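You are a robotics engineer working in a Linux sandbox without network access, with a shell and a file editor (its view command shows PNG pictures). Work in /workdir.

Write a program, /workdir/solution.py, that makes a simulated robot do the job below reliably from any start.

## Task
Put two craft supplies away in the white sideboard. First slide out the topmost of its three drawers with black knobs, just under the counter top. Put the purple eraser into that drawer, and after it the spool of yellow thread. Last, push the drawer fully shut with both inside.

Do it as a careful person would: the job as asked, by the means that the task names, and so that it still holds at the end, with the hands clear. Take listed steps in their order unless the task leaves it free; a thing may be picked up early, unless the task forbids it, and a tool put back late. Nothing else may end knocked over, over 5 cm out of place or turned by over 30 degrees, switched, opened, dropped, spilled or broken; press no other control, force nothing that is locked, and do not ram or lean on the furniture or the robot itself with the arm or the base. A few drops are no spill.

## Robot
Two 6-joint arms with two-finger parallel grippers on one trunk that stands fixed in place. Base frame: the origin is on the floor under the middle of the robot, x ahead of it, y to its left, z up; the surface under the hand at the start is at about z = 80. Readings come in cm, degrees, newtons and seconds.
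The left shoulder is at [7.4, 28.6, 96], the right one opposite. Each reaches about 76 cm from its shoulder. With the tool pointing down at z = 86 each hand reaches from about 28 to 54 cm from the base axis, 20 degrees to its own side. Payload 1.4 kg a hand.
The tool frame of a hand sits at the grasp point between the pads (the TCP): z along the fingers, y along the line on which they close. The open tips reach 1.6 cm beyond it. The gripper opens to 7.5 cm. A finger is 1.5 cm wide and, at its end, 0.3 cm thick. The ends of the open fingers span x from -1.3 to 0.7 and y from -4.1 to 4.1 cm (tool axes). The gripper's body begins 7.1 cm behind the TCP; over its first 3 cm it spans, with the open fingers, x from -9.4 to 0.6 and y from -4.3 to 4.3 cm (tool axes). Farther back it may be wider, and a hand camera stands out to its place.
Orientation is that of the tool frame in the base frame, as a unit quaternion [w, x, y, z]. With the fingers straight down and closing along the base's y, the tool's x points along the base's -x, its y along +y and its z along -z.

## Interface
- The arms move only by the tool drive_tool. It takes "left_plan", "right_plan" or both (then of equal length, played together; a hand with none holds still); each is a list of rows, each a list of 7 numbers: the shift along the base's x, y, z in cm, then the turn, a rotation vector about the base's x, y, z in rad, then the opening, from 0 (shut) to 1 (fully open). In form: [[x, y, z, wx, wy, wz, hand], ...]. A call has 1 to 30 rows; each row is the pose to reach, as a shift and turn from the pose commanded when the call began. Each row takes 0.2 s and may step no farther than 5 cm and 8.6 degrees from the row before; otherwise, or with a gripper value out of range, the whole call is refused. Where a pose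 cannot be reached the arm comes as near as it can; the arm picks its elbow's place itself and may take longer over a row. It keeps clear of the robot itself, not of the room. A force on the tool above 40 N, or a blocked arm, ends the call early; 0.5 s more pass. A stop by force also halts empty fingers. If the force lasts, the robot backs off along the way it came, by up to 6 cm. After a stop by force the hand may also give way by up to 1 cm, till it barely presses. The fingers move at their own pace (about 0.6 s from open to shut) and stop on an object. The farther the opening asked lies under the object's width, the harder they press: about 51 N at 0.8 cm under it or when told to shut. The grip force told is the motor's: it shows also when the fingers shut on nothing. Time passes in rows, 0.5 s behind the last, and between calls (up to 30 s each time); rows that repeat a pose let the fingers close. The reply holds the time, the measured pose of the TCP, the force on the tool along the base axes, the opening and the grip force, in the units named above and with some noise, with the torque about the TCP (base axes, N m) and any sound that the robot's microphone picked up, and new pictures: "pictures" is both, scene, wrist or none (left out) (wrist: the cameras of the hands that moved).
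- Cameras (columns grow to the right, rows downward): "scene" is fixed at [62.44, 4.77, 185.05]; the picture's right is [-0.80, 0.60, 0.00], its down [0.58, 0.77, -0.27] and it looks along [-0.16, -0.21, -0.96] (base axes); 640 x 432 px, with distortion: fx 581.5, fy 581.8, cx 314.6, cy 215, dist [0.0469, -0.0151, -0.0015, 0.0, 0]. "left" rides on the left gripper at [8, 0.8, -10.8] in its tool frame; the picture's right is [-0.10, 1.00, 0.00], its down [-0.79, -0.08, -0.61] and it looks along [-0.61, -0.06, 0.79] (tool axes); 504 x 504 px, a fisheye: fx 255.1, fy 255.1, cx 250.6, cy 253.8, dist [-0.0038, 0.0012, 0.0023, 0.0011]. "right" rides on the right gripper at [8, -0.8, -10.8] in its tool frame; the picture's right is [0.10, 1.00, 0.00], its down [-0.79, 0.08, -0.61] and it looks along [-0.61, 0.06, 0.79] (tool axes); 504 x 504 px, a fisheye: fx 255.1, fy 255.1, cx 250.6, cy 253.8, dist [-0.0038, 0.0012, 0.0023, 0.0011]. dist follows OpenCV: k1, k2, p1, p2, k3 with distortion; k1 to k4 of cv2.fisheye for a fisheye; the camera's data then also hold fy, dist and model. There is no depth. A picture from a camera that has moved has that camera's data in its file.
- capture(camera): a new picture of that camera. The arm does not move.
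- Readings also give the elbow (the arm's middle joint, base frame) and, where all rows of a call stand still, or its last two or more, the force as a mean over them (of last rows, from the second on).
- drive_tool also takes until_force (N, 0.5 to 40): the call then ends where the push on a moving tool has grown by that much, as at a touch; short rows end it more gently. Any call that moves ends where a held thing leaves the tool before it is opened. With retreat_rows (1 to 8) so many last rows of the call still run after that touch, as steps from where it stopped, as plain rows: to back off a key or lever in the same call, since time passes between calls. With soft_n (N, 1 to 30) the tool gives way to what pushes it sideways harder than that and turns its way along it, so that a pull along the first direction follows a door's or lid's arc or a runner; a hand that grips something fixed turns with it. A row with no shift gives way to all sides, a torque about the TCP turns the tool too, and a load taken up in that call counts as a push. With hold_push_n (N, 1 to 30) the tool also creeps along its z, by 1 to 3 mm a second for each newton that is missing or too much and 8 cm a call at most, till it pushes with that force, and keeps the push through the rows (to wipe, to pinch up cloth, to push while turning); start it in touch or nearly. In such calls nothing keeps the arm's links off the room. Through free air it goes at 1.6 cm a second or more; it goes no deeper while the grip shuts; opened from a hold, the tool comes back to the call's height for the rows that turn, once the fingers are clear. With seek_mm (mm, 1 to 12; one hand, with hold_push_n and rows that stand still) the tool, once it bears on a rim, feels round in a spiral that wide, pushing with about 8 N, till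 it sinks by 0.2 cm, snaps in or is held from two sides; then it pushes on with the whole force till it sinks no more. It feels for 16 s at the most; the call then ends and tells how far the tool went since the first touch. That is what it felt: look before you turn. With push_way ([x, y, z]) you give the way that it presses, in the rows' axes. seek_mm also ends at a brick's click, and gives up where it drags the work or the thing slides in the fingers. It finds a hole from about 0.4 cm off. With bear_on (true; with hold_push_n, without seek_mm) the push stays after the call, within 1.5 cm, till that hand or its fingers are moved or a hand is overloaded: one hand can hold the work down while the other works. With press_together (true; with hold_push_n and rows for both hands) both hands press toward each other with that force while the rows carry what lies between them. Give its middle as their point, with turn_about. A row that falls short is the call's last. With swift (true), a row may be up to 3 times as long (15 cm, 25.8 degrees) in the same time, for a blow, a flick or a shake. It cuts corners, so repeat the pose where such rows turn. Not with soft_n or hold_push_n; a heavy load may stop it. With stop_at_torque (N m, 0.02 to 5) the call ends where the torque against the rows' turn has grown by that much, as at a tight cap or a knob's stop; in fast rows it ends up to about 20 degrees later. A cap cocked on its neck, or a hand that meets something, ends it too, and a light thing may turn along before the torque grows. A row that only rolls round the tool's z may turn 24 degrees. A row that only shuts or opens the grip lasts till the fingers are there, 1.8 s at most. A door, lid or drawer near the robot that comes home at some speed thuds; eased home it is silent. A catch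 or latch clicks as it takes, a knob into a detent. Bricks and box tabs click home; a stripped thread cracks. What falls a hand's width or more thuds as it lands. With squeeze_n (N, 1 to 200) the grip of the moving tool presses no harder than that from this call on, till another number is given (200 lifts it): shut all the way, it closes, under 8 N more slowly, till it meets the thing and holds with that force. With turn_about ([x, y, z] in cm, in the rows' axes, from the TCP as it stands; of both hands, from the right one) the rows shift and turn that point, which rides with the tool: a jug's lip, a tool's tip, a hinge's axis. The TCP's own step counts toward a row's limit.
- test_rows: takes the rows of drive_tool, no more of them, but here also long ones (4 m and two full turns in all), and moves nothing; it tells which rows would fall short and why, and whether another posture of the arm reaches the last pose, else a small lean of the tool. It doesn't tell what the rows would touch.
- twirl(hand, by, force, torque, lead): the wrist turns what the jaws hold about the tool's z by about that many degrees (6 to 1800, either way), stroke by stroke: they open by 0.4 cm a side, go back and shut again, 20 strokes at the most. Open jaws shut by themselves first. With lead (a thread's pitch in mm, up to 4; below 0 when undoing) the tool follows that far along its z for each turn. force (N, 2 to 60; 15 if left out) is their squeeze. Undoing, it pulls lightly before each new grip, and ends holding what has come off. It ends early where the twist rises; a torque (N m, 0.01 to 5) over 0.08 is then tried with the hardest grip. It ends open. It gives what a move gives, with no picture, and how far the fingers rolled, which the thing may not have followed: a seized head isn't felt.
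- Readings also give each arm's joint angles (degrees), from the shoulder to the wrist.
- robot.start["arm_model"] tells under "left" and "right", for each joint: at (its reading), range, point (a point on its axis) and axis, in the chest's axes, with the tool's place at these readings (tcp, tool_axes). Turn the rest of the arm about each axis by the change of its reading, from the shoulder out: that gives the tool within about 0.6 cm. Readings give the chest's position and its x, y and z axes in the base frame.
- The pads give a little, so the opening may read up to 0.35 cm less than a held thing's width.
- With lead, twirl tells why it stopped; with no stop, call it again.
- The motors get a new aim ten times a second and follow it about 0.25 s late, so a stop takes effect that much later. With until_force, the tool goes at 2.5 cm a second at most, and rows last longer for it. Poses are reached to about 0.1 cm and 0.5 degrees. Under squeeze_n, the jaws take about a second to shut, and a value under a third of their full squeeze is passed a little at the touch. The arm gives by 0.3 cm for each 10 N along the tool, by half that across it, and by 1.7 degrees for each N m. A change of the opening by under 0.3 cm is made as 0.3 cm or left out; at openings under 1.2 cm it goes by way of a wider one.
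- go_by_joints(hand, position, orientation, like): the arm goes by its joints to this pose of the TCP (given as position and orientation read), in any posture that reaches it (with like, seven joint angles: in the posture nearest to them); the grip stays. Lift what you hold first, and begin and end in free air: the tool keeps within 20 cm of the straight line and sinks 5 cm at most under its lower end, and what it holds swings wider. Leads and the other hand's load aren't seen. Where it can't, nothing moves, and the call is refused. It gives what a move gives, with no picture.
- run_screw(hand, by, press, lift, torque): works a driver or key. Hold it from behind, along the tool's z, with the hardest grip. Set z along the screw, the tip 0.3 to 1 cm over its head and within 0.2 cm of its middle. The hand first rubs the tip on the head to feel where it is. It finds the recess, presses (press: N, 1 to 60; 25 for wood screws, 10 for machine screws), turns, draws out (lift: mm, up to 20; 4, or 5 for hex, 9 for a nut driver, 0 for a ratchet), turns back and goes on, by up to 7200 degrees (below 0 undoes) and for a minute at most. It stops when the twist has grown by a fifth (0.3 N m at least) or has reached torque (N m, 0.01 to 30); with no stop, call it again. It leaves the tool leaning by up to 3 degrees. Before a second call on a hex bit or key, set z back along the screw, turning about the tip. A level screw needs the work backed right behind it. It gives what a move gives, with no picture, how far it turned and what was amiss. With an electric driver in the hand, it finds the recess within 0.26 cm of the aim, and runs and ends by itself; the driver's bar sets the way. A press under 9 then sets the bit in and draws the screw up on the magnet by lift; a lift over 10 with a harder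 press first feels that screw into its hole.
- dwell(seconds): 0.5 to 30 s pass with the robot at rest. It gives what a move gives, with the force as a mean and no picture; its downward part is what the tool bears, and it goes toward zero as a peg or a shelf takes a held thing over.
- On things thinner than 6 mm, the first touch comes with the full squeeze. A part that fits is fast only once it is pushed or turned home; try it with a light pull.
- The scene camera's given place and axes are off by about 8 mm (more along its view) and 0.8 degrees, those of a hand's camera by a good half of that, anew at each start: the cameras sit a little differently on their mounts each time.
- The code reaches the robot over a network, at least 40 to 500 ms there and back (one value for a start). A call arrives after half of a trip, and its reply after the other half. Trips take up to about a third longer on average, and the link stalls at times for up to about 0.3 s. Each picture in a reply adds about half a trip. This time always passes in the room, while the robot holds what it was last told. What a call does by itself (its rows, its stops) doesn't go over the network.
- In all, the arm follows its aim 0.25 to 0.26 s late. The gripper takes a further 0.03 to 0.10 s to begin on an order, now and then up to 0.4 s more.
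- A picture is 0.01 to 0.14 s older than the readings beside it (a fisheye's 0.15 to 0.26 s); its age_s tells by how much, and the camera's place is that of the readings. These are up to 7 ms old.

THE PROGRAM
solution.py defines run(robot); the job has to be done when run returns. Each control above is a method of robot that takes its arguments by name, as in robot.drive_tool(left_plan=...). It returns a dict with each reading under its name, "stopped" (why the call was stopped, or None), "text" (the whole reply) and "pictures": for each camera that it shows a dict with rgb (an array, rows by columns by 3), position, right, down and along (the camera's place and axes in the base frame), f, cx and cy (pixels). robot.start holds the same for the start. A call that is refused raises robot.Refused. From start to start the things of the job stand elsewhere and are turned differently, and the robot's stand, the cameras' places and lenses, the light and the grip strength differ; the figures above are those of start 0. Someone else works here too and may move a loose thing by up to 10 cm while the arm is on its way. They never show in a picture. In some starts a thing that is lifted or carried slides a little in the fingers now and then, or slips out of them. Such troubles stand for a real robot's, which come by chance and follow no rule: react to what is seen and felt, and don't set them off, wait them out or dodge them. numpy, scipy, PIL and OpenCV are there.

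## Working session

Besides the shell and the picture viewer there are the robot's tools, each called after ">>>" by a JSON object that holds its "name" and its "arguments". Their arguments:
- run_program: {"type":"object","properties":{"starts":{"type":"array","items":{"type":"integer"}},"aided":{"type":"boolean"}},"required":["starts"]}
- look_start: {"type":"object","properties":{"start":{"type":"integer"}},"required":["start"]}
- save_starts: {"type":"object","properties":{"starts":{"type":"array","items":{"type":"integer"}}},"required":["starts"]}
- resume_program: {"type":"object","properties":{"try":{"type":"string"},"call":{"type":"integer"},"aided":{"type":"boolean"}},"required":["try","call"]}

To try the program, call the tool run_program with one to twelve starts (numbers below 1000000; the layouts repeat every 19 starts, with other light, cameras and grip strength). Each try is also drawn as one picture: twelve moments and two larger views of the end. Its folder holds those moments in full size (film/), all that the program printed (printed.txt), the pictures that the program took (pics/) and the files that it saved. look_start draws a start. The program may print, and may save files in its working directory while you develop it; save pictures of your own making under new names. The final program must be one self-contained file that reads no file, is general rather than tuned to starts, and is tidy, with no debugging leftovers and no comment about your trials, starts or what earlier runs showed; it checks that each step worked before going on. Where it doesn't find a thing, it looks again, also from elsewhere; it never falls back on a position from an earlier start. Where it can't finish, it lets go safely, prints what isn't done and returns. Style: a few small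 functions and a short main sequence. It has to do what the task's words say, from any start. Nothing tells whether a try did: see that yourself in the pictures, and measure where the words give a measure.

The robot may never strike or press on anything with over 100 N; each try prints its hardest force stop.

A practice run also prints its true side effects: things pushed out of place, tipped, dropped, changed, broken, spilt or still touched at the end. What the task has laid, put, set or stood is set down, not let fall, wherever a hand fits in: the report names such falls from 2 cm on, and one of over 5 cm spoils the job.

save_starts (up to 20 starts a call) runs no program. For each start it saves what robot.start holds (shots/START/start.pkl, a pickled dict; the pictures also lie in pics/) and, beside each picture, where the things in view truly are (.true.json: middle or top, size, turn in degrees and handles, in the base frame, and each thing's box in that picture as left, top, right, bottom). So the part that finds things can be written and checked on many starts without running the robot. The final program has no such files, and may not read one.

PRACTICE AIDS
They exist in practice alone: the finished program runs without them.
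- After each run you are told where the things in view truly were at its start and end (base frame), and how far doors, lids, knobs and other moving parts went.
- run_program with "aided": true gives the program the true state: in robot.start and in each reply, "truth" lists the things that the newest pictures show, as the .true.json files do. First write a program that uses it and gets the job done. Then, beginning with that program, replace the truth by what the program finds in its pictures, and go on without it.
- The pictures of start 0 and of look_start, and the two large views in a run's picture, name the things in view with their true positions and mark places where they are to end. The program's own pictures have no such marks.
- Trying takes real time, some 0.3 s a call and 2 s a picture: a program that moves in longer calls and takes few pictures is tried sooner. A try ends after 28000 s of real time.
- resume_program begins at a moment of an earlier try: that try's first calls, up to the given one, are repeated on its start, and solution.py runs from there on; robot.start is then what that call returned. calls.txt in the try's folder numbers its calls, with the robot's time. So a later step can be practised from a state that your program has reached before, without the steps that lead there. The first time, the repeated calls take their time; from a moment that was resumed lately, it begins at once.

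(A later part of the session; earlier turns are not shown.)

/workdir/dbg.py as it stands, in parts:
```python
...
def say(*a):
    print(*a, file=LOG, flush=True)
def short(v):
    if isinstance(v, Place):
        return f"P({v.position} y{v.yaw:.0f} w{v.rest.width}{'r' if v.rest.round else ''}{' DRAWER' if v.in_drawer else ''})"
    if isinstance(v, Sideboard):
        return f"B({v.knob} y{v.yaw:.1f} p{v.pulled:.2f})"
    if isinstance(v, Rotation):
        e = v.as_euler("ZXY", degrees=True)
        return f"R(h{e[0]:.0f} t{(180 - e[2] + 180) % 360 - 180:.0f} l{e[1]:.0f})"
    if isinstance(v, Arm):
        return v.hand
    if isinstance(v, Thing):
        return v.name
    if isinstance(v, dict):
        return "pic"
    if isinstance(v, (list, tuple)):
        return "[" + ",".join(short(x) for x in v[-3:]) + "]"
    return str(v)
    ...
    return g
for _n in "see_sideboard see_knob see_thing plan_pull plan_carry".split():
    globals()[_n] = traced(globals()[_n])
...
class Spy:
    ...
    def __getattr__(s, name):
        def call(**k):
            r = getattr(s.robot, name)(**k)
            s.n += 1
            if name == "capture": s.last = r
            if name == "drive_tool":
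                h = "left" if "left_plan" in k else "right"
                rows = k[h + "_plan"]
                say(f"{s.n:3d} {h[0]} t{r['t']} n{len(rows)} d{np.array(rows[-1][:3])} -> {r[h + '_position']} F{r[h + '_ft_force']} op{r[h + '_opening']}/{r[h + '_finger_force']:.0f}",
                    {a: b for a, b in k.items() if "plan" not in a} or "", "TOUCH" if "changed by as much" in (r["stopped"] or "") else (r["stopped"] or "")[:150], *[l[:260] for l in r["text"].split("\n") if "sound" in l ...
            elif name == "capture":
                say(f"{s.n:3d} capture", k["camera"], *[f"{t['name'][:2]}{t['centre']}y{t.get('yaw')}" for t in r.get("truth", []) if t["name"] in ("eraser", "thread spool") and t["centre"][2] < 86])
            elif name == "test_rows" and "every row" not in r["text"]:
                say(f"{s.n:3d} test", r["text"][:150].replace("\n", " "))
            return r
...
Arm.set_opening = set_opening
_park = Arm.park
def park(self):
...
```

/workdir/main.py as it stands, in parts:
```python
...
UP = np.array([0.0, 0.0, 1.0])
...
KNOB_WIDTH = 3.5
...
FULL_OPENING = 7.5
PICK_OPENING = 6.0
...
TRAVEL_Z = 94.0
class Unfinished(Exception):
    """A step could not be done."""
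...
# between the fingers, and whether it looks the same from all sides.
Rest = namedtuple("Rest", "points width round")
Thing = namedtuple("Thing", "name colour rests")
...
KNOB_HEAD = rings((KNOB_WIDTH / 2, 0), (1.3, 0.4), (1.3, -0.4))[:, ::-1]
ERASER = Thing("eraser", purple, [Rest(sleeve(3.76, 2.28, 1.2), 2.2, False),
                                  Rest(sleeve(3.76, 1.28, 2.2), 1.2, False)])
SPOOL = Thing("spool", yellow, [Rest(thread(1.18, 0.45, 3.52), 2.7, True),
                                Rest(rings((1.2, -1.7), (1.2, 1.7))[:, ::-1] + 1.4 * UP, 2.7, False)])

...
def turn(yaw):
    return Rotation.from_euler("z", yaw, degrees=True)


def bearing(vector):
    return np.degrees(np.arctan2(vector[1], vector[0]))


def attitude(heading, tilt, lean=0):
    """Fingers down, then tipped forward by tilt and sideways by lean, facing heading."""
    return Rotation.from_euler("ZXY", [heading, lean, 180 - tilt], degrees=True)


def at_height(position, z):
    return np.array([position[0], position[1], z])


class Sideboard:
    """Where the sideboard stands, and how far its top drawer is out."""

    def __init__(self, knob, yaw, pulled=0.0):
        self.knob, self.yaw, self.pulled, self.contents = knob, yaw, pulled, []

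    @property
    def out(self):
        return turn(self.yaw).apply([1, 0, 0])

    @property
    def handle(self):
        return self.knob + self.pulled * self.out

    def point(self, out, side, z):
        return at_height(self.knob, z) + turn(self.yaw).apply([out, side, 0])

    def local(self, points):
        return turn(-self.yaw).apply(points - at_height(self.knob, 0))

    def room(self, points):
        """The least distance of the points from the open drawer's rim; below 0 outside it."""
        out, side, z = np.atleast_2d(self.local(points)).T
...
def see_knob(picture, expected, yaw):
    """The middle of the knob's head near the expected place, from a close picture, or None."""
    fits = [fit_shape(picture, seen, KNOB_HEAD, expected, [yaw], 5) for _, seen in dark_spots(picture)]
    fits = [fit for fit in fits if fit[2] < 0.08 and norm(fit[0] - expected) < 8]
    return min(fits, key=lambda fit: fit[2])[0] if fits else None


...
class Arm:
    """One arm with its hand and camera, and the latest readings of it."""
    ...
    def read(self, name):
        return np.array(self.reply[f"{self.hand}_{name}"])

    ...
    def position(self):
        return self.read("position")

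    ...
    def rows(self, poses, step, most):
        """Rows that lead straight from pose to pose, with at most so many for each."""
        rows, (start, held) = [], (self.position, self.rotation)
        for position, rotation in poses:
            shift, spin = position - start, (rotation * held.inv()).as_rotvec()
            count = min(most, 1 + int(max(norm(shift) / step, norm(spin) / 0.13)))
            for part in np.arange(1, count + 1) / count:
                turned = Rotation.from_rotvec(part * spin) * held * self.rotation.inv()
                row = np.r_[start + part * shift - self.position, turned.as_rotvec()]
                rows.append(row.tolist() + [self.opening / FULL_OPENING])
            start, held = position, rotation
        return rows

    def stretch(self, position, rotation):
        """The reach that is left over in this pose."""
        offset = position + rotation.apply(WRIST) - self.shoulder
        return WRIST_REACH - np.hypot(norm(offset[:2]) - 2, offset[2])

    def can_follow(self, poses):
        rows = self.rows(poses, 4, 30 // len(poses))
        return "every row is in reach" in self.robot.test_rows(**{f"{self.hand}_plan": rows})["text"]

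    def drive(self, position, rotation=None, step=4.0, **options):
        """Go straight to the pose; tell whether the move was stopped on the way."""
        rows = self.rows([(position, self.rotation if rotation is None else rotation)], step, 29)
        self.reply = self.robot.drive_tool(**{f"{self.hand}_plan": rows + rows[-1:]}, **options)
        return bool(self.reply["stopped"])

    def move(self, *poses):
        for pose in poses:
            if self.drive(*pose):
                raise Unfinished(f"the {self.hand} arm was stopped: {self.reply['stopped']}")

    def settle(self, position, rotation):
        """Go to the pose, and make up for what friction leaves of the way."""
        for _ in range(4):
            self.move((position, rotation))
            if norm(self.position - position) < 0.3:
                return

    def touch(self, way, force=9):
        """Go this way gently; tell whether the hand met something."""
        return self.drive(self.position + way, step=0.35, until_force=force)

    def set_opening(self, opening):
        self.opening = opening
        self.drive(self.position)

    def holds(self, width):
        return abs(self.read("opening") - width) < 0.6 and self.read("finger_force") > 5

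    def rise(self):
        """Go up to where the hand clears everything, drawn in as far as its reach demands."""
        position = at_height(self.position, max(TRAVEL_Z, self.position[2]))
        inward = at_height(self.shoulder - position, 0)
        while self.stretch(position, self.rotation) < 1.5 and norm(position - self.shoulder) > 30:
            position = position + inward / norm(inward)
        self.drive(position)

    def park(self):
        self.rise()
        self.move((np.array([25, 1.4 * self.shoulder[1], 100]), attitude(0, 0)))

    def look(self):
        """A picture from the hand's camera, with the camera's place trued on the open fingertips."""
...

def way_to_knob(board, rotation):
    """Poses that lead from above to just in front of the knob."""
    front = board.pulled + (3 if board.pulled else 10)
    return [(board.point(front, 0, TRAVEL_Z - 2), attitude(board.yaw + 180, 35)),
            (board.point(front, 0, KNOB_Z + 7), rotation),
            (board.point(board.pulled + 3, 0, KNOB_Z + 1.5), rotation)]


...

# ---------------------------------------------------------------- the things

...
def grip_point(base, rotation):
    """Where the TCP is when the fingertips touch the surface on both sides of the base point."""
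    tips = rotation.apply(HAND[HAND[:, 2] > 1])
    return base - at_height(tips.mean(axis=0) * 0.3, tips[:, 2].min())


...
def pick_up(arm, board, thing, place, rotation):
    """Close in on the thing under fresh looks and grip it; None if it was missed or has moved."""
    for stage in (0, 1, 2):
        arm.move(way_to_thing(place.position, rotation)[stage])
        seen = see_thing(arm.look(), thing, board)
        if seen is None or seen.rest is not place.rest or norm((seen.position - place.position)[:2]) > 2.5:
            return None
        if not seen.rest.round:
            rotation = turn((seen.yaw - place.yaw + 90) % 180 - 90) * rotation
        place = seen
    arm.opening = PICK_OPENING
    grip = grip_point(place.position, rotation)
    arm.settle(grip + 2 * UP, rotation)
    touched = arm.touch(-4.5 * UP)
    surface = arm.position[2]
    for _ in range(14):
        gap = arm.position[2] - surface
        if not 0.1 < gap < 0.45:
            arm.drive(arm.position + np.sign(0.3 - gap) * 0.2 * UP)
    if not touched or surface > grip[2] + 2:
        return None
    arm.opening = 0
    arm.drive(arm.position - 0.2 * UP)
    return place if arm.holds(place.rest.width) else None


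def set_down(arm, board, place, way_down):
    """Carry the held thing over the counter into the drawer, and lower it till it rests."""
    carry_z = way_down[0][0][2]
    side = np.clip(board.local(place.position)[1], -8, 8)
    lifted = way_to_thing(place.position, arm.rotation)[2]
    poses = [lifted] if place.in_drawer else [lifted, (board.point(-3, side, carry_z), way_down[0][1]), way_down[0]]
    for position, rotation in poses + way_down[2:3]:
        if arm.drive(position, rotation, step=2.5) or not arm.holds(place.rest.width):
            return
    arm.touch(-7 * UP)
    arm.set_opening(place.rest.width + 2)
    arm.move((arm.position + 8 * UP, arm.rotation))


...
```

```bash
cd /workdir && sed -n '8,$p' runs/010_start0/log.txt | grep -v "^>> set_down\|^<<.*None\|^>> grip" | cut -c1-190 | sed -n '1,22p;62,$p'
```

```text
  6 test left hand would fall short: row 14, 15, 16 (row 14: joint 4 at its end (1 is at the shoulder); short by 1.3 cm and 1.0 degrees; another posture of the
   plan_pull = [left,R(h-45 t56 l0),26] 0.7s
  8 l t7.3 n8 d[ 15.34 -18.15  -3.97] -> [50.48, -1.29, 92.42] F[-9.7, 7.4, -2.2] op7.51/0  
  9 l t9.2 n6 d[ -0.02  -0.38 -19.42] -> [50.4, -2.11, 73.21] F[-1.9, -0.1, 2.8] op7.51/0  
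 10 capture left er[50.7, -24.5, 80.6]y-42.0 th[65.6, -14.5, 82.2]y-65.0
   see_knob = [56.86 -8.45 67.26] 0.1s
 11 l t10.9 n4 d[ 4.36 -4.2  -5.71] -> [55.04, -6.23, 67.68] F[-4.7, 3.9, 3.0] op7.51/0  
 12 capture left er[50.7, -24.5, 80.6]y-42.0 th[65.6, -14.5, 82.2]y-65.0
   see_knob = [56.44 -8.26 67.21] 0.1s
 13 l t12.3 n2 d[ 1.26 -1.89 -0.47] -> [56.14, -8.22, 67.16] F[-4.4, 4.3, 2.9] op7.51/0  
 14 l t13.7 n2 d[0. 0. 0.] -> [56.39, -8.17, 67.23] F[-2.7, 2.2, 2.5] op3.37/51  
 15 capture left er[50.7, -24.5, 80.6]y-42.0 th[65.6, -14.5, 82.2]y-65.0
>> slide_drawer left B([56.44 -8.26 67.21] y134.6 p0.00) 26.0
 16 l t19.2 n23 d[-18.27  18.5    0.  ] -> [38.85, 9.55, 66.98] F[2.6, -6.4, -1.0] op3.37/50 {'soft_n': 6} 
<< slide_drawer = [False,[-17.54  17.72  -0.25]]
 17 l t21.1 n2 d[0. 0. 0.] -> [39.08, 9.37, 67.09] F[-0.6, 0.5, 0.5] op7.51/0   left hand out of reach, approached as far as the arm can: row 1 (row 1: the arm can't take that pose from this
 18 l t21.9 n2 d[-2.29  2.22  0.41] -> [36.37, 11.76, 67.1] F[0.6, -2.2, -1.5] op7.51/0   left hand out of reach, approached as far as the arm can: row 1 (row 1: joint 4 at its end (1 is at 
 19 l t23.2 n3 d[ 0.42 -0.17  5.9 ] -> [36.46, 11.72, 72.72] F[-0.3, 0.1, -4.0] op7.51/0  
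 20 l t25.0 n6 d[ 0.33 -0.13 19.28] -> [36.74, 11.59, 91.66] F[0.9, -0.5, -1.5] op7.51/0  
mount left [-0.11  0.22  0.27 -0.08  0.03 -0.34]
 21 l t26.1 n2 d[0.   0.   2.34] -> [36.79, 11.58, 94.01] F[-1.4, 1.0, -3.1] op7.51/0  
 22 l t28.7 n10 d[-11.79  30.42   5.99] -> [25.0, 41.74, 100.4] F[-2.6, -2.8, -2.2] op7.51/0  
 52 r t70.7 n8 d[-1.67 -1.1  27.06] -> [48.04, -2.73, 93.35] F[1.6, -0.1, -1.1] op7.51/0  
 53 r t72.8 n7 d[ -2.71 -21.66   0.65] -> [45.63, -24.04, 94.66] F[5.8, 0.6, 2.0] op7.51/0  
 54 capture right er[50.8, -0.3, 58.1]y44.0 th[65.6, -14.5, 82.2]y-65.0
   see_thing spool = P([ 63.16 -15.78  80.01] y19 w2.7r) 0.1s
   see_thing eraser = P([48.53 -3.07 56.82] y44 w2.2 DRAWER) 0.1s
   plan_carry = [R(h14 t39 l0),[[[55.13  3.91 67.78],R(h45 t39 l0)],[[55.13  3.91 62.78],R(h45 t39 l0)],[[55.13  3.91 59.28],R(h45 t39 l0)]]] 0.9s
>> pick_up right B([56.44 -8.26 67.21] y134.7 p24.93) spool P([ 63.16 -15.78  80.01] y19 w2.7r) R(h14 t39 l0)
 56 r t75.2 n5 d[11.07  6.65 -1.69] -> [56.27, -17.61, 93.55] F[-4.6, -1.2, 0.2] op7.51/0  
 57 capture right er[50.8, -0.3, 58.1]y44.0 th[65.6, -14.5, 82.2]y-65.0
   see_thing spool = P([ 64.97 -14.95  79.5 ] y16 w2.7r) 0.0s
 58 r t76.7 n3 d[ 5.29  1.81 -4.98] -> [61.4, -16.11, 88.78] F[-10.5, -3.3, 0.0] op7.51/0  
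 59 capture right er[50.8, -0.3, 58.1]y44.0 th[65.6, -14.5, 82.2]y-65.0
   see_thing spool = P([ 65.52 -14.57  79.43] y17 w2.7r) 0.0s
 60 r t78.2 n3 d[ 3.76  1.45 -4.17] -> [65.5, -14.53, 84.81] F[-15.4, -5.1, -0.4] op7.51/0  
 61 capture right er[50.8, -0.3, 58.1]y44.0 th[65.6, -14.5, 82.2]y-65.0
   see_thing spool = P([ 65.9  -14.27  79.53] y16 w2.7r) 0.0s
 62 r t79.6 n2 d[ 0.04  0.17 -1.59] -> [65.62, -14.34, 83.16] F[-6.9, -2.4, 0.1] op5.99/0  
 63 r t81.1 n14 d[ 0.   0.  -4.5] -> [65.58, -14.34, 82.55] F[3.5, 0.1, -0.9] op5.99/0 {'until_force': 9} TOUCH
 64 r t82.1 n2 d[0.  0.  0.2] -> [65.53, -14.23, 82.7] F[-5.3, -2.3, -0.3] op5.99/0  
 65 r t83.2 n2 d[ 0.   0.  -0.2] -> [65.55, -14.18, 83.03] F[6.4, 1.3, -0.5] op2.59/51  
 66 capture right er[50.8, -0.3, 58.1]y44.0 th[65.6, -14.4, 82.4]y-65.0
<< pick_up = P([ 65.9  -14.27  79.53] y16 w2.7r)
 67 r t84.4 n2 d[-0.01 -0.18  1.7 ] -> [65.22, -14.35, 83.14] F[-3.2, -1.0, -1.6] op2.59/51  
 68 r t86.2 n6 d[-4.9   5.71  3.86] -> [60.75, -8.91, 87.45] F[5.3, 2.1, -1.3] op2.59/51  
 69 r t88.3 n7 d[-5.62 12.82 -0.45] -> [54.99, 4.17, 88.57] F[-8.0, -6.4, -0.9] op2.59/50  
 70 r t91.4 n12 d[  0.14  -0.26 -25.79] -> [54.93, 3.98, 62.38] F[-5.4, -2.9, 3.0] op2.59/51  
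 71 r t93.6 n22 d[ 0.  0. -7.] -> [55.08, 4.19, 60.44] F[6.7, 4.1, -3.7] op2.59/51 {'until_force': 9} TOUCH
 72 capture right er[50.8, -0.3, 58.1]y44.0 th[55.0, 4.1, 59.7]y-34.0
 73 r t95.9 n2 d[0. 0. 0.] -> [55.03, 4.23, 60.4] F[0.1, 1.1, 0.4] op4.7/0  
 74 r t97.3 n4 d[0. 0. 8.] -> [55.3, 4.17, 67.93] F[-1.6, -1.1, -1.1] op4.7/0  
 75 r t98.6 n2 d[0. 0. 0.] -> [55.14, 3.97, 67.73] F[3.8, 4.5, -2.6] op7.51/0  
 76 capture right er[50.8, -0.3, 58.1]y44.0 th[55.0, 4.0, 59.7]y-34.0
   see_thing spool = P([55.4   3.92 57.18] y45 w2.7r DRAWER) 0.0s
   see_thing eraser = P([50.65 -0.86 56.57] y44 w2.2 DRAWER) 0.1s
mount right [ 0.47 -0.44  0.37  0.09  0.11  0.18]
 77 r t101.2 n8 d[-1.65 -1.14 26.27] -> [53.56, 2.85, 93.76] F[-3.5, -2.6, -2.4] op7.51/0  
 78 r t104.8 n15 d[-28.56 -44.85   6.24] -> [24.88, -41.62, 100.88] F[-3.3, 3.5, -3.1] op7.51/0  
>> shut_drawer left B([56.44 -8.26 67.21] y134.7 p24.93) R(h-45 t56 l0)
 79 l t107.4 n10 d[ 11.79 -30.15  -8.4 ] -> [37.06, 11.47, 92.53] F[0.8, 1.8, 0.5] op7.51/0  
 80 l t109.3 n6 d[ -0.27   0.12 -19.53] -> [36.93, 11.54, 72.94] F[1.2, -0.8, 2.4] op7.51/0  
 81 capture left er[50.8, -0.3, 58.1]y44.0 th[55.0, 4.0, 59.7]y-34.0
   see_knob = [39.14  9.33 67.06] 0.1s
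 82 l t110.8 n3 d[ 0.1  -0.07 -5.44] -> [36.74, 11.68, 67.25] F[-0.8, 0.3, 4.0] op7.51/0  
 83 capture left er[50.8, -0.3, 58.1]y44.0 th[55.0, 4.0, 59.7]y-34.0
   see_knob = [38.93  9.55 67.09] 0.1s
 84 l t112.2 n2 d[ 2.05 -1.98 -0.16] -> [39.06, 9.67, 67.28] F[-0.3, 0.5, 2.6] op7.51/0  
 85 l t114.1 n2 d[-0.27  0.03 -0.19] -> [38.5, 9.66, 66.66] F[1.0, 0.2, 2.7] op7.51/0  
 86 l t115.3 n2 d[0.29 0.04 0.43] -> [38.39, 9.83, 66.58] F[1.9, -0.5, -1.7] op7.51/0  
 87 l t116.3 n2 d[ 0.4  -0.13  0.51] -> [38.51, 9.77, 66.84] F[-0.8, -0.1, -3.1] op7.51/0  
 88 l t119.2 n2 d[0. 0. 0.] -> [38.66, 9.86, 66.9] F[0.8, -1.7, -4.9] op3.4/51  
 89 capture left er[50.8, -0.3, 58.1]y44.0 th[55.0, 4.0, 59.7]y-34.0
>> slide_drawer left B([56.47 -8.17 67.09] y134.7 p24.93) -22.93289442732593
 90 l t125.5 n27 d[ 16.13 -16.3    0.  ] -> [54.2, -5.86, 67.02] F[-7.6, 6.6, 6.5] op3.4/51 {'soft_n': 6} 
<< slide_drawer = [False,[ 15.54 -15.72   0.12]]
>> slide_drawer left B([56.47 -8.17 67.09] y134.7 p2.83) -5
 91 l t128.7 n18 d[ 3.52 -3.55  0.  ] -> [56.02, -7.64, 67.01] F[-0.3, 0.1, 0.8] op3.4/51 {'until_force': 28} stopped in row 13 (left hand): the force on the tool passed its limit at 40 N (t
<< slide_drawer = [True,[ 1.82 -1.78 -0.01]]
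 92 l t130.0 n2 d[0. 0. 0.] -> [55.99, -7.56, 66.97] F[-1.6, 1.5, 0.5] op7.51/0  
 93 l t131.0 n2 d[-1.63  1.53  0.53] -> [53.7, -5.76, 65.97] F[4.4, -2.8, -4.5] op7.51/0  
 94 l t132.4 n4 d[-4.26  4.7   7.03] -> [49.79, -1.47, 73.52] F[2.6, -3.0, -2.6] op7.51/0  
 95 l t134.3 n6 d[-0.35  0.41 18.48] -> [49.8, -0.94, 92.64] F[-0.8, 2.0, -2.0] op7.51/0  
mount left [-0.13  0.2   0.26 -0.07  0.01 -0.3 ]
 96 l t135.3 n2 d[0.   0.   1.36] -> [49.77, -0.94, 93.73] F[-2.2, 1.9, -2.2] op7.51/0  
 97 l t138.8 n14 d[-24.77  42.94   6.27] -> [24.88, 41.91, 100.39] F[-1.3, -1.1, -2.2] op7.51/0  
```

View /workdir/runs/010_start0/film.png

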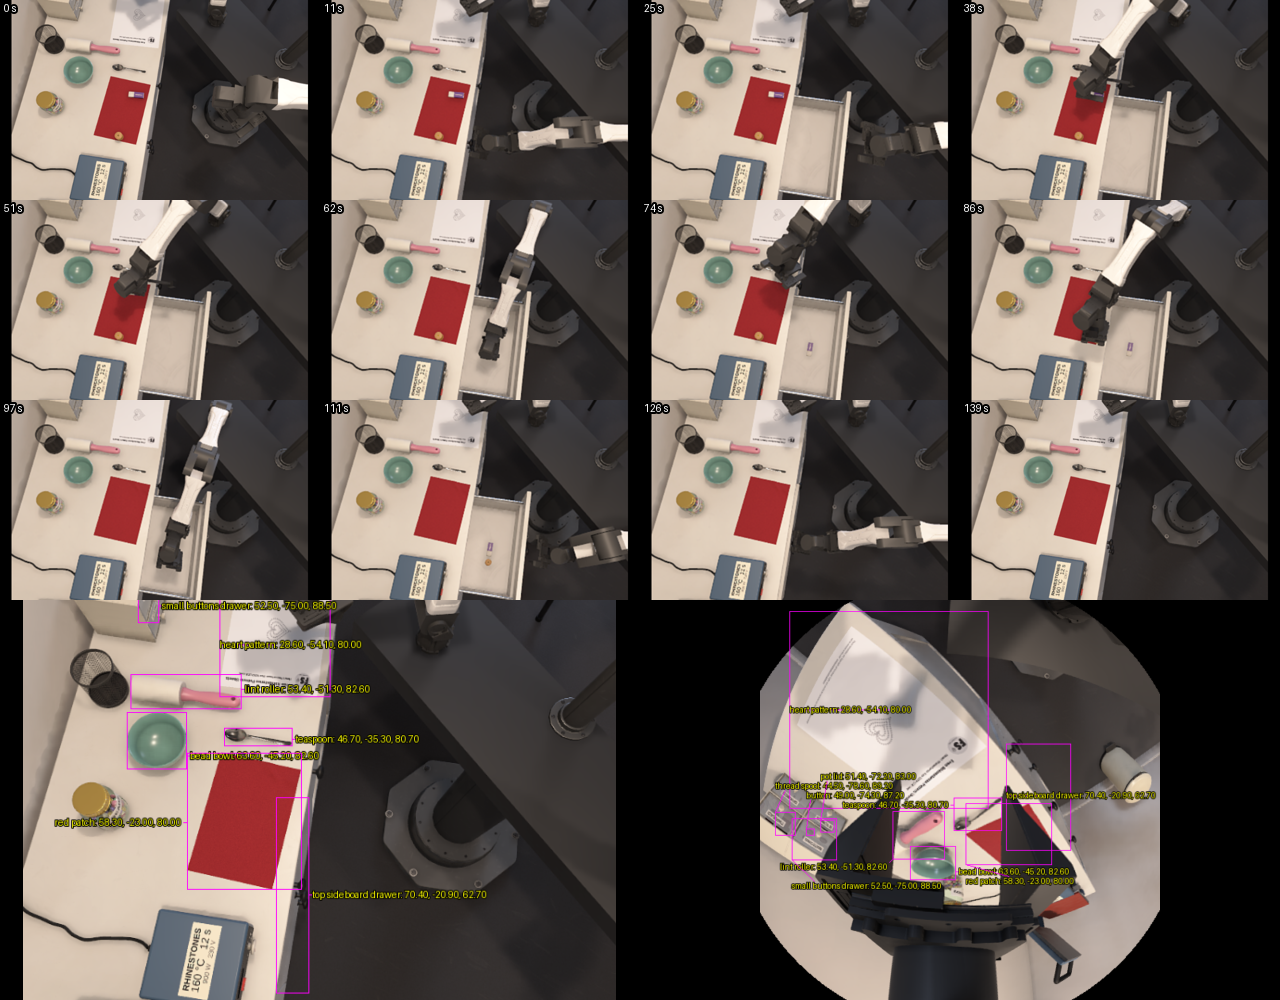

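```bash
cd /workdir && cp main.py tmp/main_v1.py && cat > solution.py <<'E'
import numpy as np
def run(robot):
    def go(dz,n=2,**k):
        r=robot.drive_tool(right_plan=[[0,0,dz*min(1,(i+1)/(n-1)),0,0,0,.8] for i in range(n)],**k)
        print(dz,k or '',r['t'],r['right_position'],r['right_ft_force'],r['right_wrist_torque'],(r['stopped'] or '')[:400]);return r
    for i in range(10): go(-.4)
    for i in range(12): r=go(.4)
    go(2)
    go(-2)
    go(-3,8)
    go(4)
    go(-2)
    print(go(-4,14,until_force=9)['text'])
    go(-4,14,until_force=9)
    go(-4,14,until_force=14)
    for i in range(4): r=go(.2)
    go(5)
E
```

```text
(no output)
```

>>> {"name": "resume_program", "arguments": {"try": "010_start0", "call": 62}}

```text
start 0: the program ran to its end; ended at 125 s after 35 calls; force stops 0; side effects: red patch was pushed out of place; red patch is still touched; picture: runs/011_start0/film.png
truly, at the start (base frame, cm): top sideboard drawer middle [70.4, -20.9, 62.7], slid to 0.0 (shut 0.0, open 40.8); eraser middle [50.7, -24.5, 80.6], turned -42.0 degrees; thread spool middle [65.6, -14.5, 82.2], turned -65.0 degrees; heart pattern middle [28.6, -54.1, 80.0], its own corners [[31.1, -36.1, 80.0], [10.8, -57.8, 80.0], [26.2, -72.1, 80.0], [46.5, -50.4, 80.0]], 100% lying open; teaspoon middle [46.7, -35.3, 80.7], turned -45.0 degrees; thread spool middle [44.5, -78.6, 89.2], turned -135.0 degrees; lint roller middle [53.4, -51.3, 82.6], turned -45.0 degrees; button middle [51.8, -71.5, 87.2], turned -135.0 degrees; pot lid middle [51.4, -72.2, 83.0], turned -135.0 degrees; small buttons drawer middle [52.5, -75.0, 88.5], slid to 0.0 (shut 0.0, open 9.0); small thread drawer middle [45.3, -82.2, 88.5], slid to 0.0 (shut 0.0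, open 9.0); thread spool middle [43.9, -83.6, 89.2], turned -85.0 degrees; button middle [52.2, -77.5, 87.2], turned -15.0 degrees; trimmings box middle [49.2, -78.8, 86.4], turned -135.0 degrees; small stones drawer middle [52.5, -75.0, 82.2], slid to 0.0 (shut 0.0, open 9.0); small spares drawer middle [45.3, -82.2, 82.2], slid to 0.0 (shut 0.0, open 9.0)
truly, at the end (base frame, cm): top sideboard drawer middle [53.2, -3.7, 62.7], slid to 24.33 (shut 0.0, open 40.8); eraser middle [50.8, -0.3, 58.1], turned 44.0 degrees; top sideboard drawer inside top [57.9, -8.3, 57.6], turned -135.0 degrees; thread spool middle [67.5, -15.0, 82.2], turned -52.0 degrees; red patch middle [64.4, -24.8, 80.2], its own corners [[62.8, -10.2, 80.8], [52.0, -32.6, 80.1], [67.4, -39.6, 80.0], [74.9, -16.3, 80.0]], 94% lying open; press dial middle [70.8, -1.5, 85.0], turned to 0.0 degrees (shut 0.0, open 270.0); press power key middle [75.9, 2.6, 83.2], slid to -0.0 (shut 0.0, open 0.2); bead jar middle [79.2, -39.6, 85.4], turned -135.0 degrees; teaspoon middle [46.7, -35.3, 80.7], turned -45.0 degrees; lid middle [79.2, -39.6, 90.4], turned -135.0 degrees; bead bowl middle [63.6, -45.2, 82.6], turned -135.0 degrees; heat press cord middle [96.2, -25.1, 81.3]; heat press middle [96.0, 0.9, 86.7], turned -135.0 degrees; lint roller middle [53.4, -51.3, 82.6], turned -45.0 degrees; heat press plug middle [103.8, -35.9, 90.0], turned -135.0 degrees; middle sideboard drawer middle [70.4, -20.9, 39.1], slid to 0.0 (shut 0.0, open 40.8)
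truly, parts that move: top sideboard drawer slides from 0 (shut) to 408 (open) mm: 0 at the start, 0 to 243.3 on the way, 243.3 at the end; small buttons drawer slides from 0 (shut) to 90 (open) mm: 0 at the start, 0 to 0 on the way, 0 at the end; small thread drawer slides from 0 (shut) to 90 (open) mm: 0 at the start, 0 to 0 on the way, 0 at the end; small stones drawer slides from 0 (shut) to 90 (open) mm: 0 at the start, 0 to 0 on the way, 0 at the end; small spares drawer slides from 0 (shut) to 90 (open) mm: 0 at the start, 0 to 0 on the way, 0 at the end; press dial turns from 0 (shut) to 270 (open) degrees: 0 at the start, 0 to 0 on the way, 0 at the end; press power key slides from 0 (shut) to 2 (open) mm: -0 at the start, -0 to -0 on the way, -0 at the end; middle sideboard drawer slides from 0 (shut) to 408 (open) mm: 0 at the start, 0 to 0 on the way, 0 at the end
81.52] [2.6, 0.2, -1.2] [-0.07, 0.05, 0.04] 
0.4  101.7 [65.05, -14.31, 81.65] [1.1, 0.0, -1.6] [0.01, -0.08, 0.03] 
0.4  102.8 [65.03, -14.25, 82.11] [2.1, 0.5, -1.8] [-0.01, -0.08, 0.01] 
0.4  103.8 [64.96, -14.3, 82.4] [-1.7, -0.9, -1.9] [0.01, -0.06, 0.04] 
2  104.8 [65.03, -14.3, 84.4] [0.4, 0.5, -1.7] [-0.02, -0.07, 0.03] 
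-2  105.9 [65.33, -14.23, 83.86] [1.7, -0.1, -0.1] [-0.04, 0.03, 0.06] 
-3  108.1 [65.44, -14.12, 81.96] [0.7, -0.3, 1.4] [-0.01, 0.06, 0.05] 
4  109.2 [64.74, -14.2, 83.03] [0.0, -0.1, -3.1] [0.03, -0.07, 0.06] 
-2  110.2 [65.12, -14.13, 82.5] [3.4, 1.2, 0.7] [-0.01, 0.03, 0.05] 
-4 {'until_force': 9} 113.5 [66.18, -13.88, 81.41] [3.8, 0.6, 0.5] [0.0, -0.02, -0.01] stopped in row 13 (right hand): the force on the tool changed by as much as was asked; the commanded pose now lies on the row's line, as far along as the tool got
t: 113.5
left_position: [25.02, 41.7, 100.37]
left_orientation: [0.007, 0.003, 1.0, 0.001]
left_ft_force: [-0.3, 0.3, 0.5]
left_wrist_torque: [-0.01, -0.03, -0.01]
left_opening: 7.51
left_finger_force: 0.1
left_joint angles: [-26.7, -2.8, 0.0, 101.7, 80.3, 89.7, -27.0]
left_elbow: [6.72, 30.32, 122.41]
right_position: [66.18, -13.88, 81.41]
right_orientation: [0.35, -0.115, 0.929, 0.043]
right_ft_force: [3.8, 0.6, 0.5]
right_wrist_torque: [0.0, -0.02, -0.01]
right_opening: 5.99
right_finger_force: 0.1
right_joint angles: [15.2, 61.9, 0.0, 55.9, 21.0, 90.8, 0.7]
right_elbow: [30.4, -23.4, 108.5]
right joints allow a turn about the tool's z of: [120.0, -120.0]
chest position: [-0.01, -0.0, 96.0]
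chest axes: [[1.0, 0.0, 0.0], [0.0, 1.0, 0.0], [0.0, 0.0, 1.0]]
stopped in row 13 (right hand): the force on the tool changed by as much as was asked; the commanded pose now lies on the row's line, as far along as the tool got
-4 {'until_force': 9} 116.2 [67.31, -13.59, 81.4] [-0.3, 1.0, -0.5] [0.03, -0.02, 0.0] stopped in row 10 (right hand): the force on the tool changed by as much as was asked; the commanded pose now lies on the row's line, as far along as the tool got
-4 {'until_force': 14} 119.6 [68.9, -13.16, 81.06] [-5.1, -1.4, 5.7] [-0.04, 0.01, -0.01] 
0.2  120.7 [68.91, -13.18, 81.07] [-5.0, -1.8, 5.4] [-0.08, -0.04, 0.0] 
0.2  121.7 [68.9, -13.16, 81.07] [-5.5, -2.2, 5.2] [-0.03, -0.07, -0.05] 
0.2  122.8 [68.9, -13.18, 81.1] [-4.0, -1.1, 3.6] [-0.09, -0.05, -0.03] 
0.2  123.8 [68.89, -13.16, 81.1] [-2.0, -0.9, 4.0] [-0.06, -0.09, -0.03] 
5  124.8 [66.75, -13.82, 81.45] [-0.1, 0.2, -3.4] [0.03, -0.04, -0.03]
```

```bash
cd /workdir && head -22 runs/011_start0/printed.txt | cut -c1-150; grep -n "" runs/011_start0/calls.txt | tail -3
```

```text
-0.4  80.6 [65.66, -14.33, 83.12] [-2.6, -0.8, 1.8] [-0.02, 0.05, 0.0] 
-0.4  81.6 [65.78, -14.29, 82.84] [0.4, -0.1, 2.6] [-0.03, 0.05, 0.04] 
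-0.4  82.7 [65.68, -14.26, 82.4] [-0.6, -1.4, 1.2] [-0.05, 0.13, 0.04] 
-0.4  83.7 [65.81, -14.21, 82.04] [0.0, 0.2, 1.6] [-0.04, 0.04, 0.04] 
-0.4  84.8 [65.71, -14.21, 81.48] [-1.4, 0.3, 2.2] [-0.04, 0.04, 0.02] 
-0.4  85.8 [65.86, -14.23, 81.4] [0.0, 0.6, 2.0] [-0.01, 0.03, 0.01] 
-0.4  86.9 [66.1, -14.16, 81.39] [-3.0, -1.7, 2.2] [-0.05, -0.01, 0.03] 
-0.4  87.9 [66.33, -14.08, 81.37] [-1.3, 0.5, 3.3] [-0.04, 0.01, 0.06] 
-0.4  89.0 [66.61, -14.0, 81.32] [0.4, -0.1, 2.9] [-0.02, 0.02, 0.01] 
-0.4  90.0 [66.83, -13.94, 81.29] [-5.0, -0.5, 3.9] [-0.09, 0.08, 0.04] 
0.4  91.1 [66.82, -13.93, 81.32] [2.0, -0.5, 3.4] [-0.06, 0.0, -0.02] 
0.4  92.1 [66.83, -13.95, 81.33] [-1.9, -0.3, 2.3] [-0.06, -0.06, 0.03] 
0.4  93.2 [66.79, -13.95, 81.33] [-3.9, -1.3, 1.1] [-0.06, -0.12, 0.01] 
0.4  94.2 [66.75, -13.96, 81.35] [-2.6, -2.1, 0.8] [-0.02, -0.08, -0.01] 
0.4  95.3 [66.56, -14.06, 81.4] [-2.7, -1.2, 0.8] [0.01, -0.08, -0.01] 
0.4  96.4 [66.46, -14.05, 81.42] [-1.1, -0.4, 0.3] [-0.02, -0.07, 0.04] 
0.4  97.6 [66.27, -14.11, 81.44] [1.4, 0.4, -1.4] [-0.02, -0.07, 0.02] 
0.4  99.6 [65.46, -14.22, 81.57] [12.0, 2.9, -1.1] [-0.02, -0.05, 0.06] 
0.4  100.7 [65.2, -14.3, 81.52] [2.6, 0.2, -1.2] [-0.07, 0.05, 0.04] 
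0.4  101.7 [65.05, -14.31, 81.65] [1.1, 0.0, -1.6] [0.01, -0.08, 0.03] 
0.4  102.8 [65.03, -14.25, 82.11] [2.1, 0.5, -1.8] [-0.01, -0.08, 0.01] 
0.4  103.8 [64.96, -14.3, 82.4] [-1.7, -0.9, -1.9] [0.01, -0.06, 0.04] 
95:95 122.8 s drive_tool
96:96 123.8 s drive_tool
97:97 124.8 s drive_tool
```

```bash
cd /workdir && python3 - <<'E'
s=open('main.py').read()
def between(a,b,new):
    global s
    i=s.index(a);j=s.index(b,i);s=s[:i]+new+s[j:]
between("class Sideboard","    def point(",'''class Sideboard:
    """Where the sideboard stands: its top knob when shut and as it is now, and its facing."""

    def __init__(self, knob, yaw):
        self.knob, self.handle, self.yaw, self.contents = knob, knob, yaw, []

    @property
    def out(self):
        return turn(self.yaw).apply([1, 0, 0])

    @property
    def pulled(self):
        return (self.handle - self.knob) @ self.out

''')
between("    def settle(","    def set_opening",'''    def settle(self, position, rotation):
        """Go to the pose, and make up for what friction leaves of the way."""
        for _ in range(4):
            self.move((position, rotation))
            if norm(self.position - position) < 0.4:
                return

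    def lower(self, target):
        """Go down to the target in small steps; tell whether the hand came to rest on something.

        The wrist yields under a few newtons, so a touch shows in the height and not in the force.
        """
        heights = [self.position[2]]
        while heights[-1] > target[2]:
            aside = at_height(target - self.position, 0)
            stopped = self.drive(self.position + 0.5 * aside * (norm(aside) > 0.4) - 0.3 * UP)
            heights.append(self.position[2])
            under_way = len(heights) > 8 or (len(heights) > 3 and heights[0] - heights[-4] > 0.3)
            if stopped or (under_way and heights[-4] - heights[-1] < 0.2):
                return True
        return False

    def ease_off(self):
        """Lift the fingertips just clear of what they rest on."""
        surface = self.position[2]
        for _ in range(16):
            gap = self.position[2] - surface
            if not 0.15 < gap < 0.55:
                self.drive(self.position + np.sign(0.3 - gap) * 0.25 * UP)

''')
between("def way_to_knob","# ---------------------------------------------------------------- the things",'''def way_to_knob(board, handle, rotation):
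    """Poses that lead from above, clear of the counter's edge, to just in front of the knob."""
    front = handle + (10 if board.local(handle)[0] < 7 else 3) * board.out
    return [(at_height(front, TRAVEL_Z - 2), attitude(board.yaw + 180, 35)),
            (front + 7 * UP, rotation), (handle + 3 * board.out + UP, rotation)]


def plan_pull(board, arms):
    """The arm and the hand's rotation with the most reach for the pull, and the pull's length."""
    for reach, arm, roll, tilt in itertools.product((30, 27, 25, 23, 21), arms, (0, 20, -20, 35), (60, 56)):
        rotation = Rotation.from_rotvec(roll * board.out, degrees=True) * attitude(board.yaw + 180, tilt)
        near, far = board.knob - 2 * board.out, board.knob + reach * board.out
        poses = (way_to_knob(board, board.knob, rotation) + [(near, rotation), (far, rotation)]
                 + way_to_knob(board, far, rotation)[::-1])
        if arm.stretch(near, rotation) > 0 and arm.can_follow(poses):
            return arm, rotation, min(reach, 26)
    raise Unfinished("the drawer's knob is out of reach")


def spot_knob(arm, board):
    """Correct the knob's place by a close look; tell whether it was seen."""
    seen = see_knob(arm.look(), board.handle, board.yaw)
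    board.handle = board.handle if seen is None else seen
    return seen is not None


def grip_knob(arm, board, rotation):
    for _ in range(3):
        for stage in (0, 1, 2):
            arm.move(way_to_knob(board, board.handle, rotation)[stage])
            seen = stage > 0 and spot_knob(arm, board)
        if seen:
            arm.settle(board.handle + 0.2 * board.out, rotation)
            arm.set_opening(0)
            if arm.holds(KNOB_WIDTH):
                return
        leave_knob(arm, board, rotation)
    raise Unfinished("the knob could not be gripped")


def leave_knob(arm, board, rotation):
    """Let go and back away; tell whether the knob was seen on the way."""
    arm.set_opening(FULL_OPENING)
    *away, near = way_to_knob(board, board.handle, rotation)
    arm.move(near)
    seen = spot_knob(arm, board)
    arm.move(*away[::-1])
    return seen


def slide_drawer(arm, board, to, **options):
    """Move the held knob till the drawer is so far out; tell whether it was stopped before."""
    start = arm.position
    stopped = arm.drive(start + (to - board.pulled) * board.out, **options)
    board.handle = board.handle + arm.position - start
    return stopped


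def open_drawer(board, arms):
    """Pull the top drawer out; returns the arm and the rotation that did it."""
    arm, rotation, length = plan_pull(board, arms)
    for attempt in range(3):
        grip_knob(arm, board, rotation)
        board.knob = board.knob if attempt else board.handle
        slide_drawer(arm, board, length, step=1.2, soft_n=6)
        if leave_knob(arm, board, rotation) and board.pulled > length - 4:
            board.yaw = bearing(board.handle - board.knob)
            arm.park()
            return arm, rotation
    raise Unfinished("the drawer did not come out")


def shut_drawer(arm, board, rotation):
    """Ease the drawer in, press it home, and see that its knob is back where it was."""
    for force in (14, 22, 28):
        grip_knob(arm, board, rotation)
        slide_drawer(arm, board, min(board.pulled, 1.5), step=0.9, soft_n=6)
        home = slide_drawer(arm, board, -3, step=0.2, until_force=force)
        if leave_knob(arm, board, rotation) and home and board.pulled < 0.5:
            arm.park()
            return
    raise Unfinished("the drawer did not go home")


''')
between("    arm.opening = PICK_OPENING","    return place if arm.holds",'''    arm.opening = PICK_OPENING
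    grip = grip_point(place.position, rotation)
    arm.move((grip + 2 * UP, rotation))
    if arm.lower(grip + place.rest.sink * UP):
        arm.ease_off()
    if arm.position[2] > grip[2] + 2.2:
        return None
    arm.opening = 0
    arm.drive(arm.position - 0.2 * UP)
''')
s=s.replace('''"points width round")''','''"points width sink round")''')
s=s.replace("1.2), 2.2, False)","1.2), 2.2, -1.0, False)").replace("2.2), 1.2, False)","2.2), 1.2, 0.6, False)").replace("2.7, True)","2.7, 1.0, True)").replace("2.7, False)","2.7, -1.0, False)")
between("    lifted = way_to_thing","    for position, rotation in poses",'''    lifted = arm.position + 5 * UP, arm.rotation
    poses = [lifted] if place.in_drawer else [lifted, (board.point(-3, side, carry_z), way_down[0][1]), way_down[0]]
''')
s=s.replace("    arm.touch(-7 * UP)\n","    arm.lower(way_down[-1][0] - 4 * UP)\n")
open('main.py','w').write(s)
d=open('dbg.py').read()
d=d.replace('''"see_sideboard see_knob''','''"see_sideboard see_knob''').replace("B({v.knob} y","B({v.knob} h{v.handle} y")
d=d.replace('''_park = Arm.park''','''def quiet(f):
    def g(self, *a):
        global QUIET
        QUIET = []
        z = self.position
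        try:
            r = f(self, *a)
        finally:
            zs, QUIET = QUIET, None
        say("  ", f.__name__, *a, "from", z, "z:", *[f"{v:.2f}" for v in zs], "to", self.position, "=", r, "op", self.read("opening"))
        return r
    return g
QUIET = None
Arm.lower, Arm.ease_off = quiet(Arm.lower), quiet(Arm.ease_off)
_park = Arm.park''').replace('''                rows = k[h + "_plan"]
''','''                rows = k[h + "_plan"]
                if QUIET is not None and not r["stopped"]:
                    QUIET.append(r[h + "_position"][2])
                    return r
''')
open('dbg.py','w').write(d)
E
cat main.py dbg.py > solution.py; python3 -c "import solution"; cat > sh.py <<'E'
# condensed view of logs: sh.py run_no_from [run_no_to]
import sys,glob,re
for d in sorted(glob.glob('runs/*')):
    n=int(d[5:8])
    if not int(sys.argv[1])<=n<=int(sys.argv[2] if len(sys.argv)>2 else sys.argv[1]): continue
    print('=====',d,open(d+'/printed.txt').read()[-200:].strip())
    for l in open(d+'/log.txt'):
        l=l.rstrip()
        if re.match(r'\s*\d+ [lr] t',l):
            if not re.search('stopped|reach|sound|heard|left the|TOUCH',l): continue
            l=re.sub(r' n\d+ d\[.*?\]','',l)[:230]
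        elif 'capture' in l or l.startswith('>>') or l.startswith('mount') or ' test ' in l or 'see_knob = [' in l or l.endswith('= None') and l.startswith('<<') and 'pick' not in l or 'slide_drawer' in l: continue
        elif 'see_thing' in l and 'None' not in l and 'DRAWER' not in l: continue
        elif 'plan_carry' in l: l=re.sub(r',\[\[\[.*\[\[','@',l)
        print(re.sub(r' \d\.\ds$','',re.sub(' +',' ',l))[:230])
E
```

```text
(no output)
```

>>> {"name": "run_program", "arguments": {"starts": [4,5,1], "aided": true}}

```text
start 4: the program ran to its end; ended at 162 s after 159 calls; force stops 0; side effects: none; picture: runs/012_start4/film.png
truly, at the start (base frame, cm): top sideboard drawer middle [63.4, -42.1, 62.7], slid to 0.0 (shut 0.0, open 40.8); eraser middle [50.8, -40.2, 80.6], turned 52.0 degrees; thread spool middle [60.7, -36.8, 82.2], turned 115.0 degrees; teaspoon middle [39.6, -56.6, 80.7], turned -45.0 degrees; red patch middle [51.3, -44.2, 80.0], its own corners [[55.1, -29.6, 80.0], [36.3, -46.0, 80.0], [47.4, -58.8, 80.0], [66.3, -42.4, 80.0]], 100% lying open; press dial middle [63.7, -22.7, 85.0], turned to 0.0 degrees (shut 0.0, open 270.0); bead bowl middle [56.6, -66.5, 82.6], turned -135.0 degrees; heart pattern middle [21.6, -75.3, 80.0], its own corners [[24.0, -57.3, 80.0], [3.8, -79.0, 80.0], [19.1, -93.3, 80.0], [39.4, -71.6, 80.0]], 100% lying open
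truly, at the end (base frame, cm): top sideboard drawer middle [63.4, -42.1, 62.7], slid to -0.0 (shut 0.0, open 40.8); eraser middle [63.1, -38.4, 58.1], turned 52.0 degrees; thread spool middle [67.1, -33.8, 59.7], turned 168.0 degrees; teaspoon middle [39.6, -56.6, 80.7], turned -45.0 degrees; red patch middle [51.0, -43.9, 80.0], its own corners [[55.2, -29.4, 80.0], [35.9, -45.3, 80.0], [46.7, -58.4, 80.0], [66.0, -42.6, 80.0]], 100% lying open; heart pattern middle [21.6, -75.3, 80.0], its own corners [[24.0, -57.3, 80.0], [3.8, -79.0, 80.0], [19.1, -93.3, 80.0], [39.4, -71.6, 80.0]], 100% lying open; bead bowl middle [56.6, -66.5, 82.6], turned -135.0 degrees; lint roller middle [46.3, -72.5, 82.6], turned -45.0 degrees
truly, parts that move: top sideboard drawer slides from 0 (shut) to 408 (open) mm: 0 at the start, 0 to 230.2 on the way, -0 at the end; press dial turns from 0 (shut) to 270 (open) degrees: 0 at the start, 0 to 0 on the way, 0 at the end; press power key slides from 0 (shut) to 2 (open) mm: -0 at the start, -0 to -0 on the way, -0 at the end; middle sideboard drawer slides from 0 (shut) to 408 (open) mm: 0 at the start, 0 to 0 on the way, 0 at the end; left sideboard door turns from 0 (shut) to 108 (open) degrees: 0 at the start, 0 to 0 on the way, 0 at the end

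start 5: the program ran to its end; ended at 189 s after 142 calls; force stops 0; side effects: red patch was pushed out of place; picture: runs/012_start5/film.png
truly, at the start (base frame, cm): top sideboard drawer middle [74.0, -17.4, 62.7], slid to 0.0 (shut 0.0, open 40.8); eraser middle [63.6, -17.5, 80.6], turned 35.0 degrees; thread spool middle [56.4, -15.7, 82.2], turned 121.0 degrees; teaspoon middle [50.2, -31.8, 80.7], turned -45.0 degrees; heart pattern middle [32.2, -50.6, 80.0], its own corners [[34.6, -32.5, 80.0], [14.4, -54.3, 80.0], [29.7, -68.6, 80.0], [50.0, -46.9, 80.0]], 100% lying open; red patch middle [61.9, -19.4, 80.0], its own corners [[65.7, -4.8, 80.0], [46.9, -21.2, 80.0], [58.0, -34.1, 80.0], [76.9, -17.7, 80.0]], 100% lying open; lint roller middle [56.9, -47.7, 82.6], turned -45.0 degrees; bead bowl middle [67.2, -41.7, 82.6], turned -135.0 degrees
truly, at the end (base frame, cm): top sideboard drawer middle [74.0, -17.4, 62.7], slid to 0.0 (shut 0.0, open 40.8); heart pattern middle [32.2, -50.6, 80.0], its own corners [[34.6, -32.5, 80.0], [14.4, -54.3, 80.0], [29.7, -68.6, 80.0], [50.0, -46.9, 80.0]], 100% lying open; teaspoon middle [50.2, -31.8, 80.7], turned -45.0 degrees; lint roller middle [56.9, -47.7, 82.6], turned -45.0 degrees; thread spool middle [48.0, -75.0, 89.2], turned -135.0 degrees; small buttons drawer middle [56.0, -71.4, 88.5], slid to 0.0 (shut 0.0, open 9.0)
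truly, parts that move: top sideboard drawer slides from 0 (shut) to 408 (open) mm: 0 at the start, 0 to 246.1 on the way, 0 at the end; small buttons drawer slides from 0 (shut) to 90 (open) mm: 0 at the start, 0 to 0 on the way, 0 at the end; press dial turns from 0 (shut) to 270 (open) degrees: 0 at the start, 0 to 0 on the way, 0 at the end; press power key slides from 0 (shut) to 2 (open) mm: -0 at the start, -0 to -0 on the way, -0 at the end; middle sideboard drawer slides from 0 (shut) to 408 (open) mm: 0 at the start, 0 to 0 on the way, 0 at the end

start 1: the program ran to its end; ended at 36 s after 57 calls; force stops 1, the hardest at 62 N; side effects: none; picture: runs/012_start1/film.png
truly, at the start (base frame, cm): top sideboard drawer middle [63.4, -28.0, 62.7], slid to 0.0 (shut 0.0, open 40.8); eraser middle [48.0, -24.3, 80.6], turned 91.0 degrees; thread spool middle [61.4, -30.6, 82.2], turned 176.0 degrees; teaspoon middle [39.6, -42.4, 80.7], turned -45.0 degrees; red patch middle [51.3, -30.1, 80.0], its own corners [[55.1, -15.4, 80.0], [36.3, -31.8, 80.0], [47.4, -44.7, 80.0], [66.3, -28.3, 80.0]], 100% lying open; bead bowl middle [56.6, -52.3, 82.6], turned -135.0 degrees; heart pattern middle [21.6, -61.2, 80.0], its own corners [[24.0, -43.1, 80.0], [3.8, -64.9, 80.0], [19.1, -79.2, 80.0], [39.4, -57.5, 80.0]], 100% lying open; lint roller middle [46.3, -58.3, 82.6], turned -45.0 degrees; press dial middle [63.7, -8.6, 85.0], turned to 0.0 degrees (shut 0.0, open 270.0); lid middle [72.1, -46.7, 90.4], turned -135.0 degrees; press power key middle [68.8, -4.4, 83.2], slid to -0.0 (shut 0.0, open 0.2); bead jar middle [72.1, -46.7, 85.4], turned -135.0 degrees
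truly, at the end (base frame, cm): top sideboard drawer middle [63.4, -28.0, 62.7], slid to 0.0 (shut 0.0, open 40.8); eraser middle [48.0, -24.3, 80.6], turned 91.0 degrees; thread spool middle [61.4, -30.6, 82.2], turned 176.0 degrees; red patch middle [51.3, -30.1, 80.0], its own corners [[55.1, -15.4, 80.0], [36.3, -31.8, 80.0], [47.4, -44.7, 80.0], [66.3, -28.3, 80.0]], 100% lying open; press dial middle [63.7, -8.6, 85.0], turned to 0.0 degrees (shut 0.0, open 270.0); teaspoon middle [39.6, -42.4, 80.7], turned -45.0 degrees; press power key middle [68.8, -4.4, 83.2], slid to -0.0 (shut 0.0, open 0.2); heart pattern middle [21.6, -61.2, 80.0], its own corners [[24.0, -43.1, 80.0], [3.8, -64.9, 80.0], [19.1, -79.2, 80.0], [39.4, -57.5, 80.0]], 100% lying open; middle sideboard drawer middle [63.4, -28.0, 39.1], slid to 0.0 (shut 0.0, open 40.8); lint roller middle [46.3, -58.3, 82.6], turned -45.0 degrees; bead bowl middle [56.6, -52.3, 82.6], turned -135.0 degrees; heat press middle [88.9, -6.2, 86.7], turned -135.0 degrees; button middle [44.8, -78.6, 87.2], turned -135.0 degrees; button middle [41.9, -81.4, 87.2], turned -95.0 degrees; bead jar middle [72.1, -46.7, 85.4], turned -135.0 degrees; pot lid middle [44.3, -79.3, 83.0], turned -135.0 degrees
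truly, parts that move: top sideboard drawer slides from 0 (shut) to 408 (open) mm: 0 at the start, 0 to 0 on the way, 0 at the end; press dial turns from 0 (shut) to 270 (open) degrees: 0 at the start, 0 to 0 on the way, 0 at the end; press power key slides from 0 (shut) to 2 (open) mm: -0 at the start, -0 to -0 on the way, -0 at the end; middle sideboard drawer slides from 0 (shut) to 408 (open) mm: 0 at the start, 0 to 0 on the way, 0 at the end
Not done: the left arm was stopped: stopped in row 2 (left hand): the force on the tool passed its limit at 62 N (the readings are from after the stop); the commanded pose is now the measured one
```

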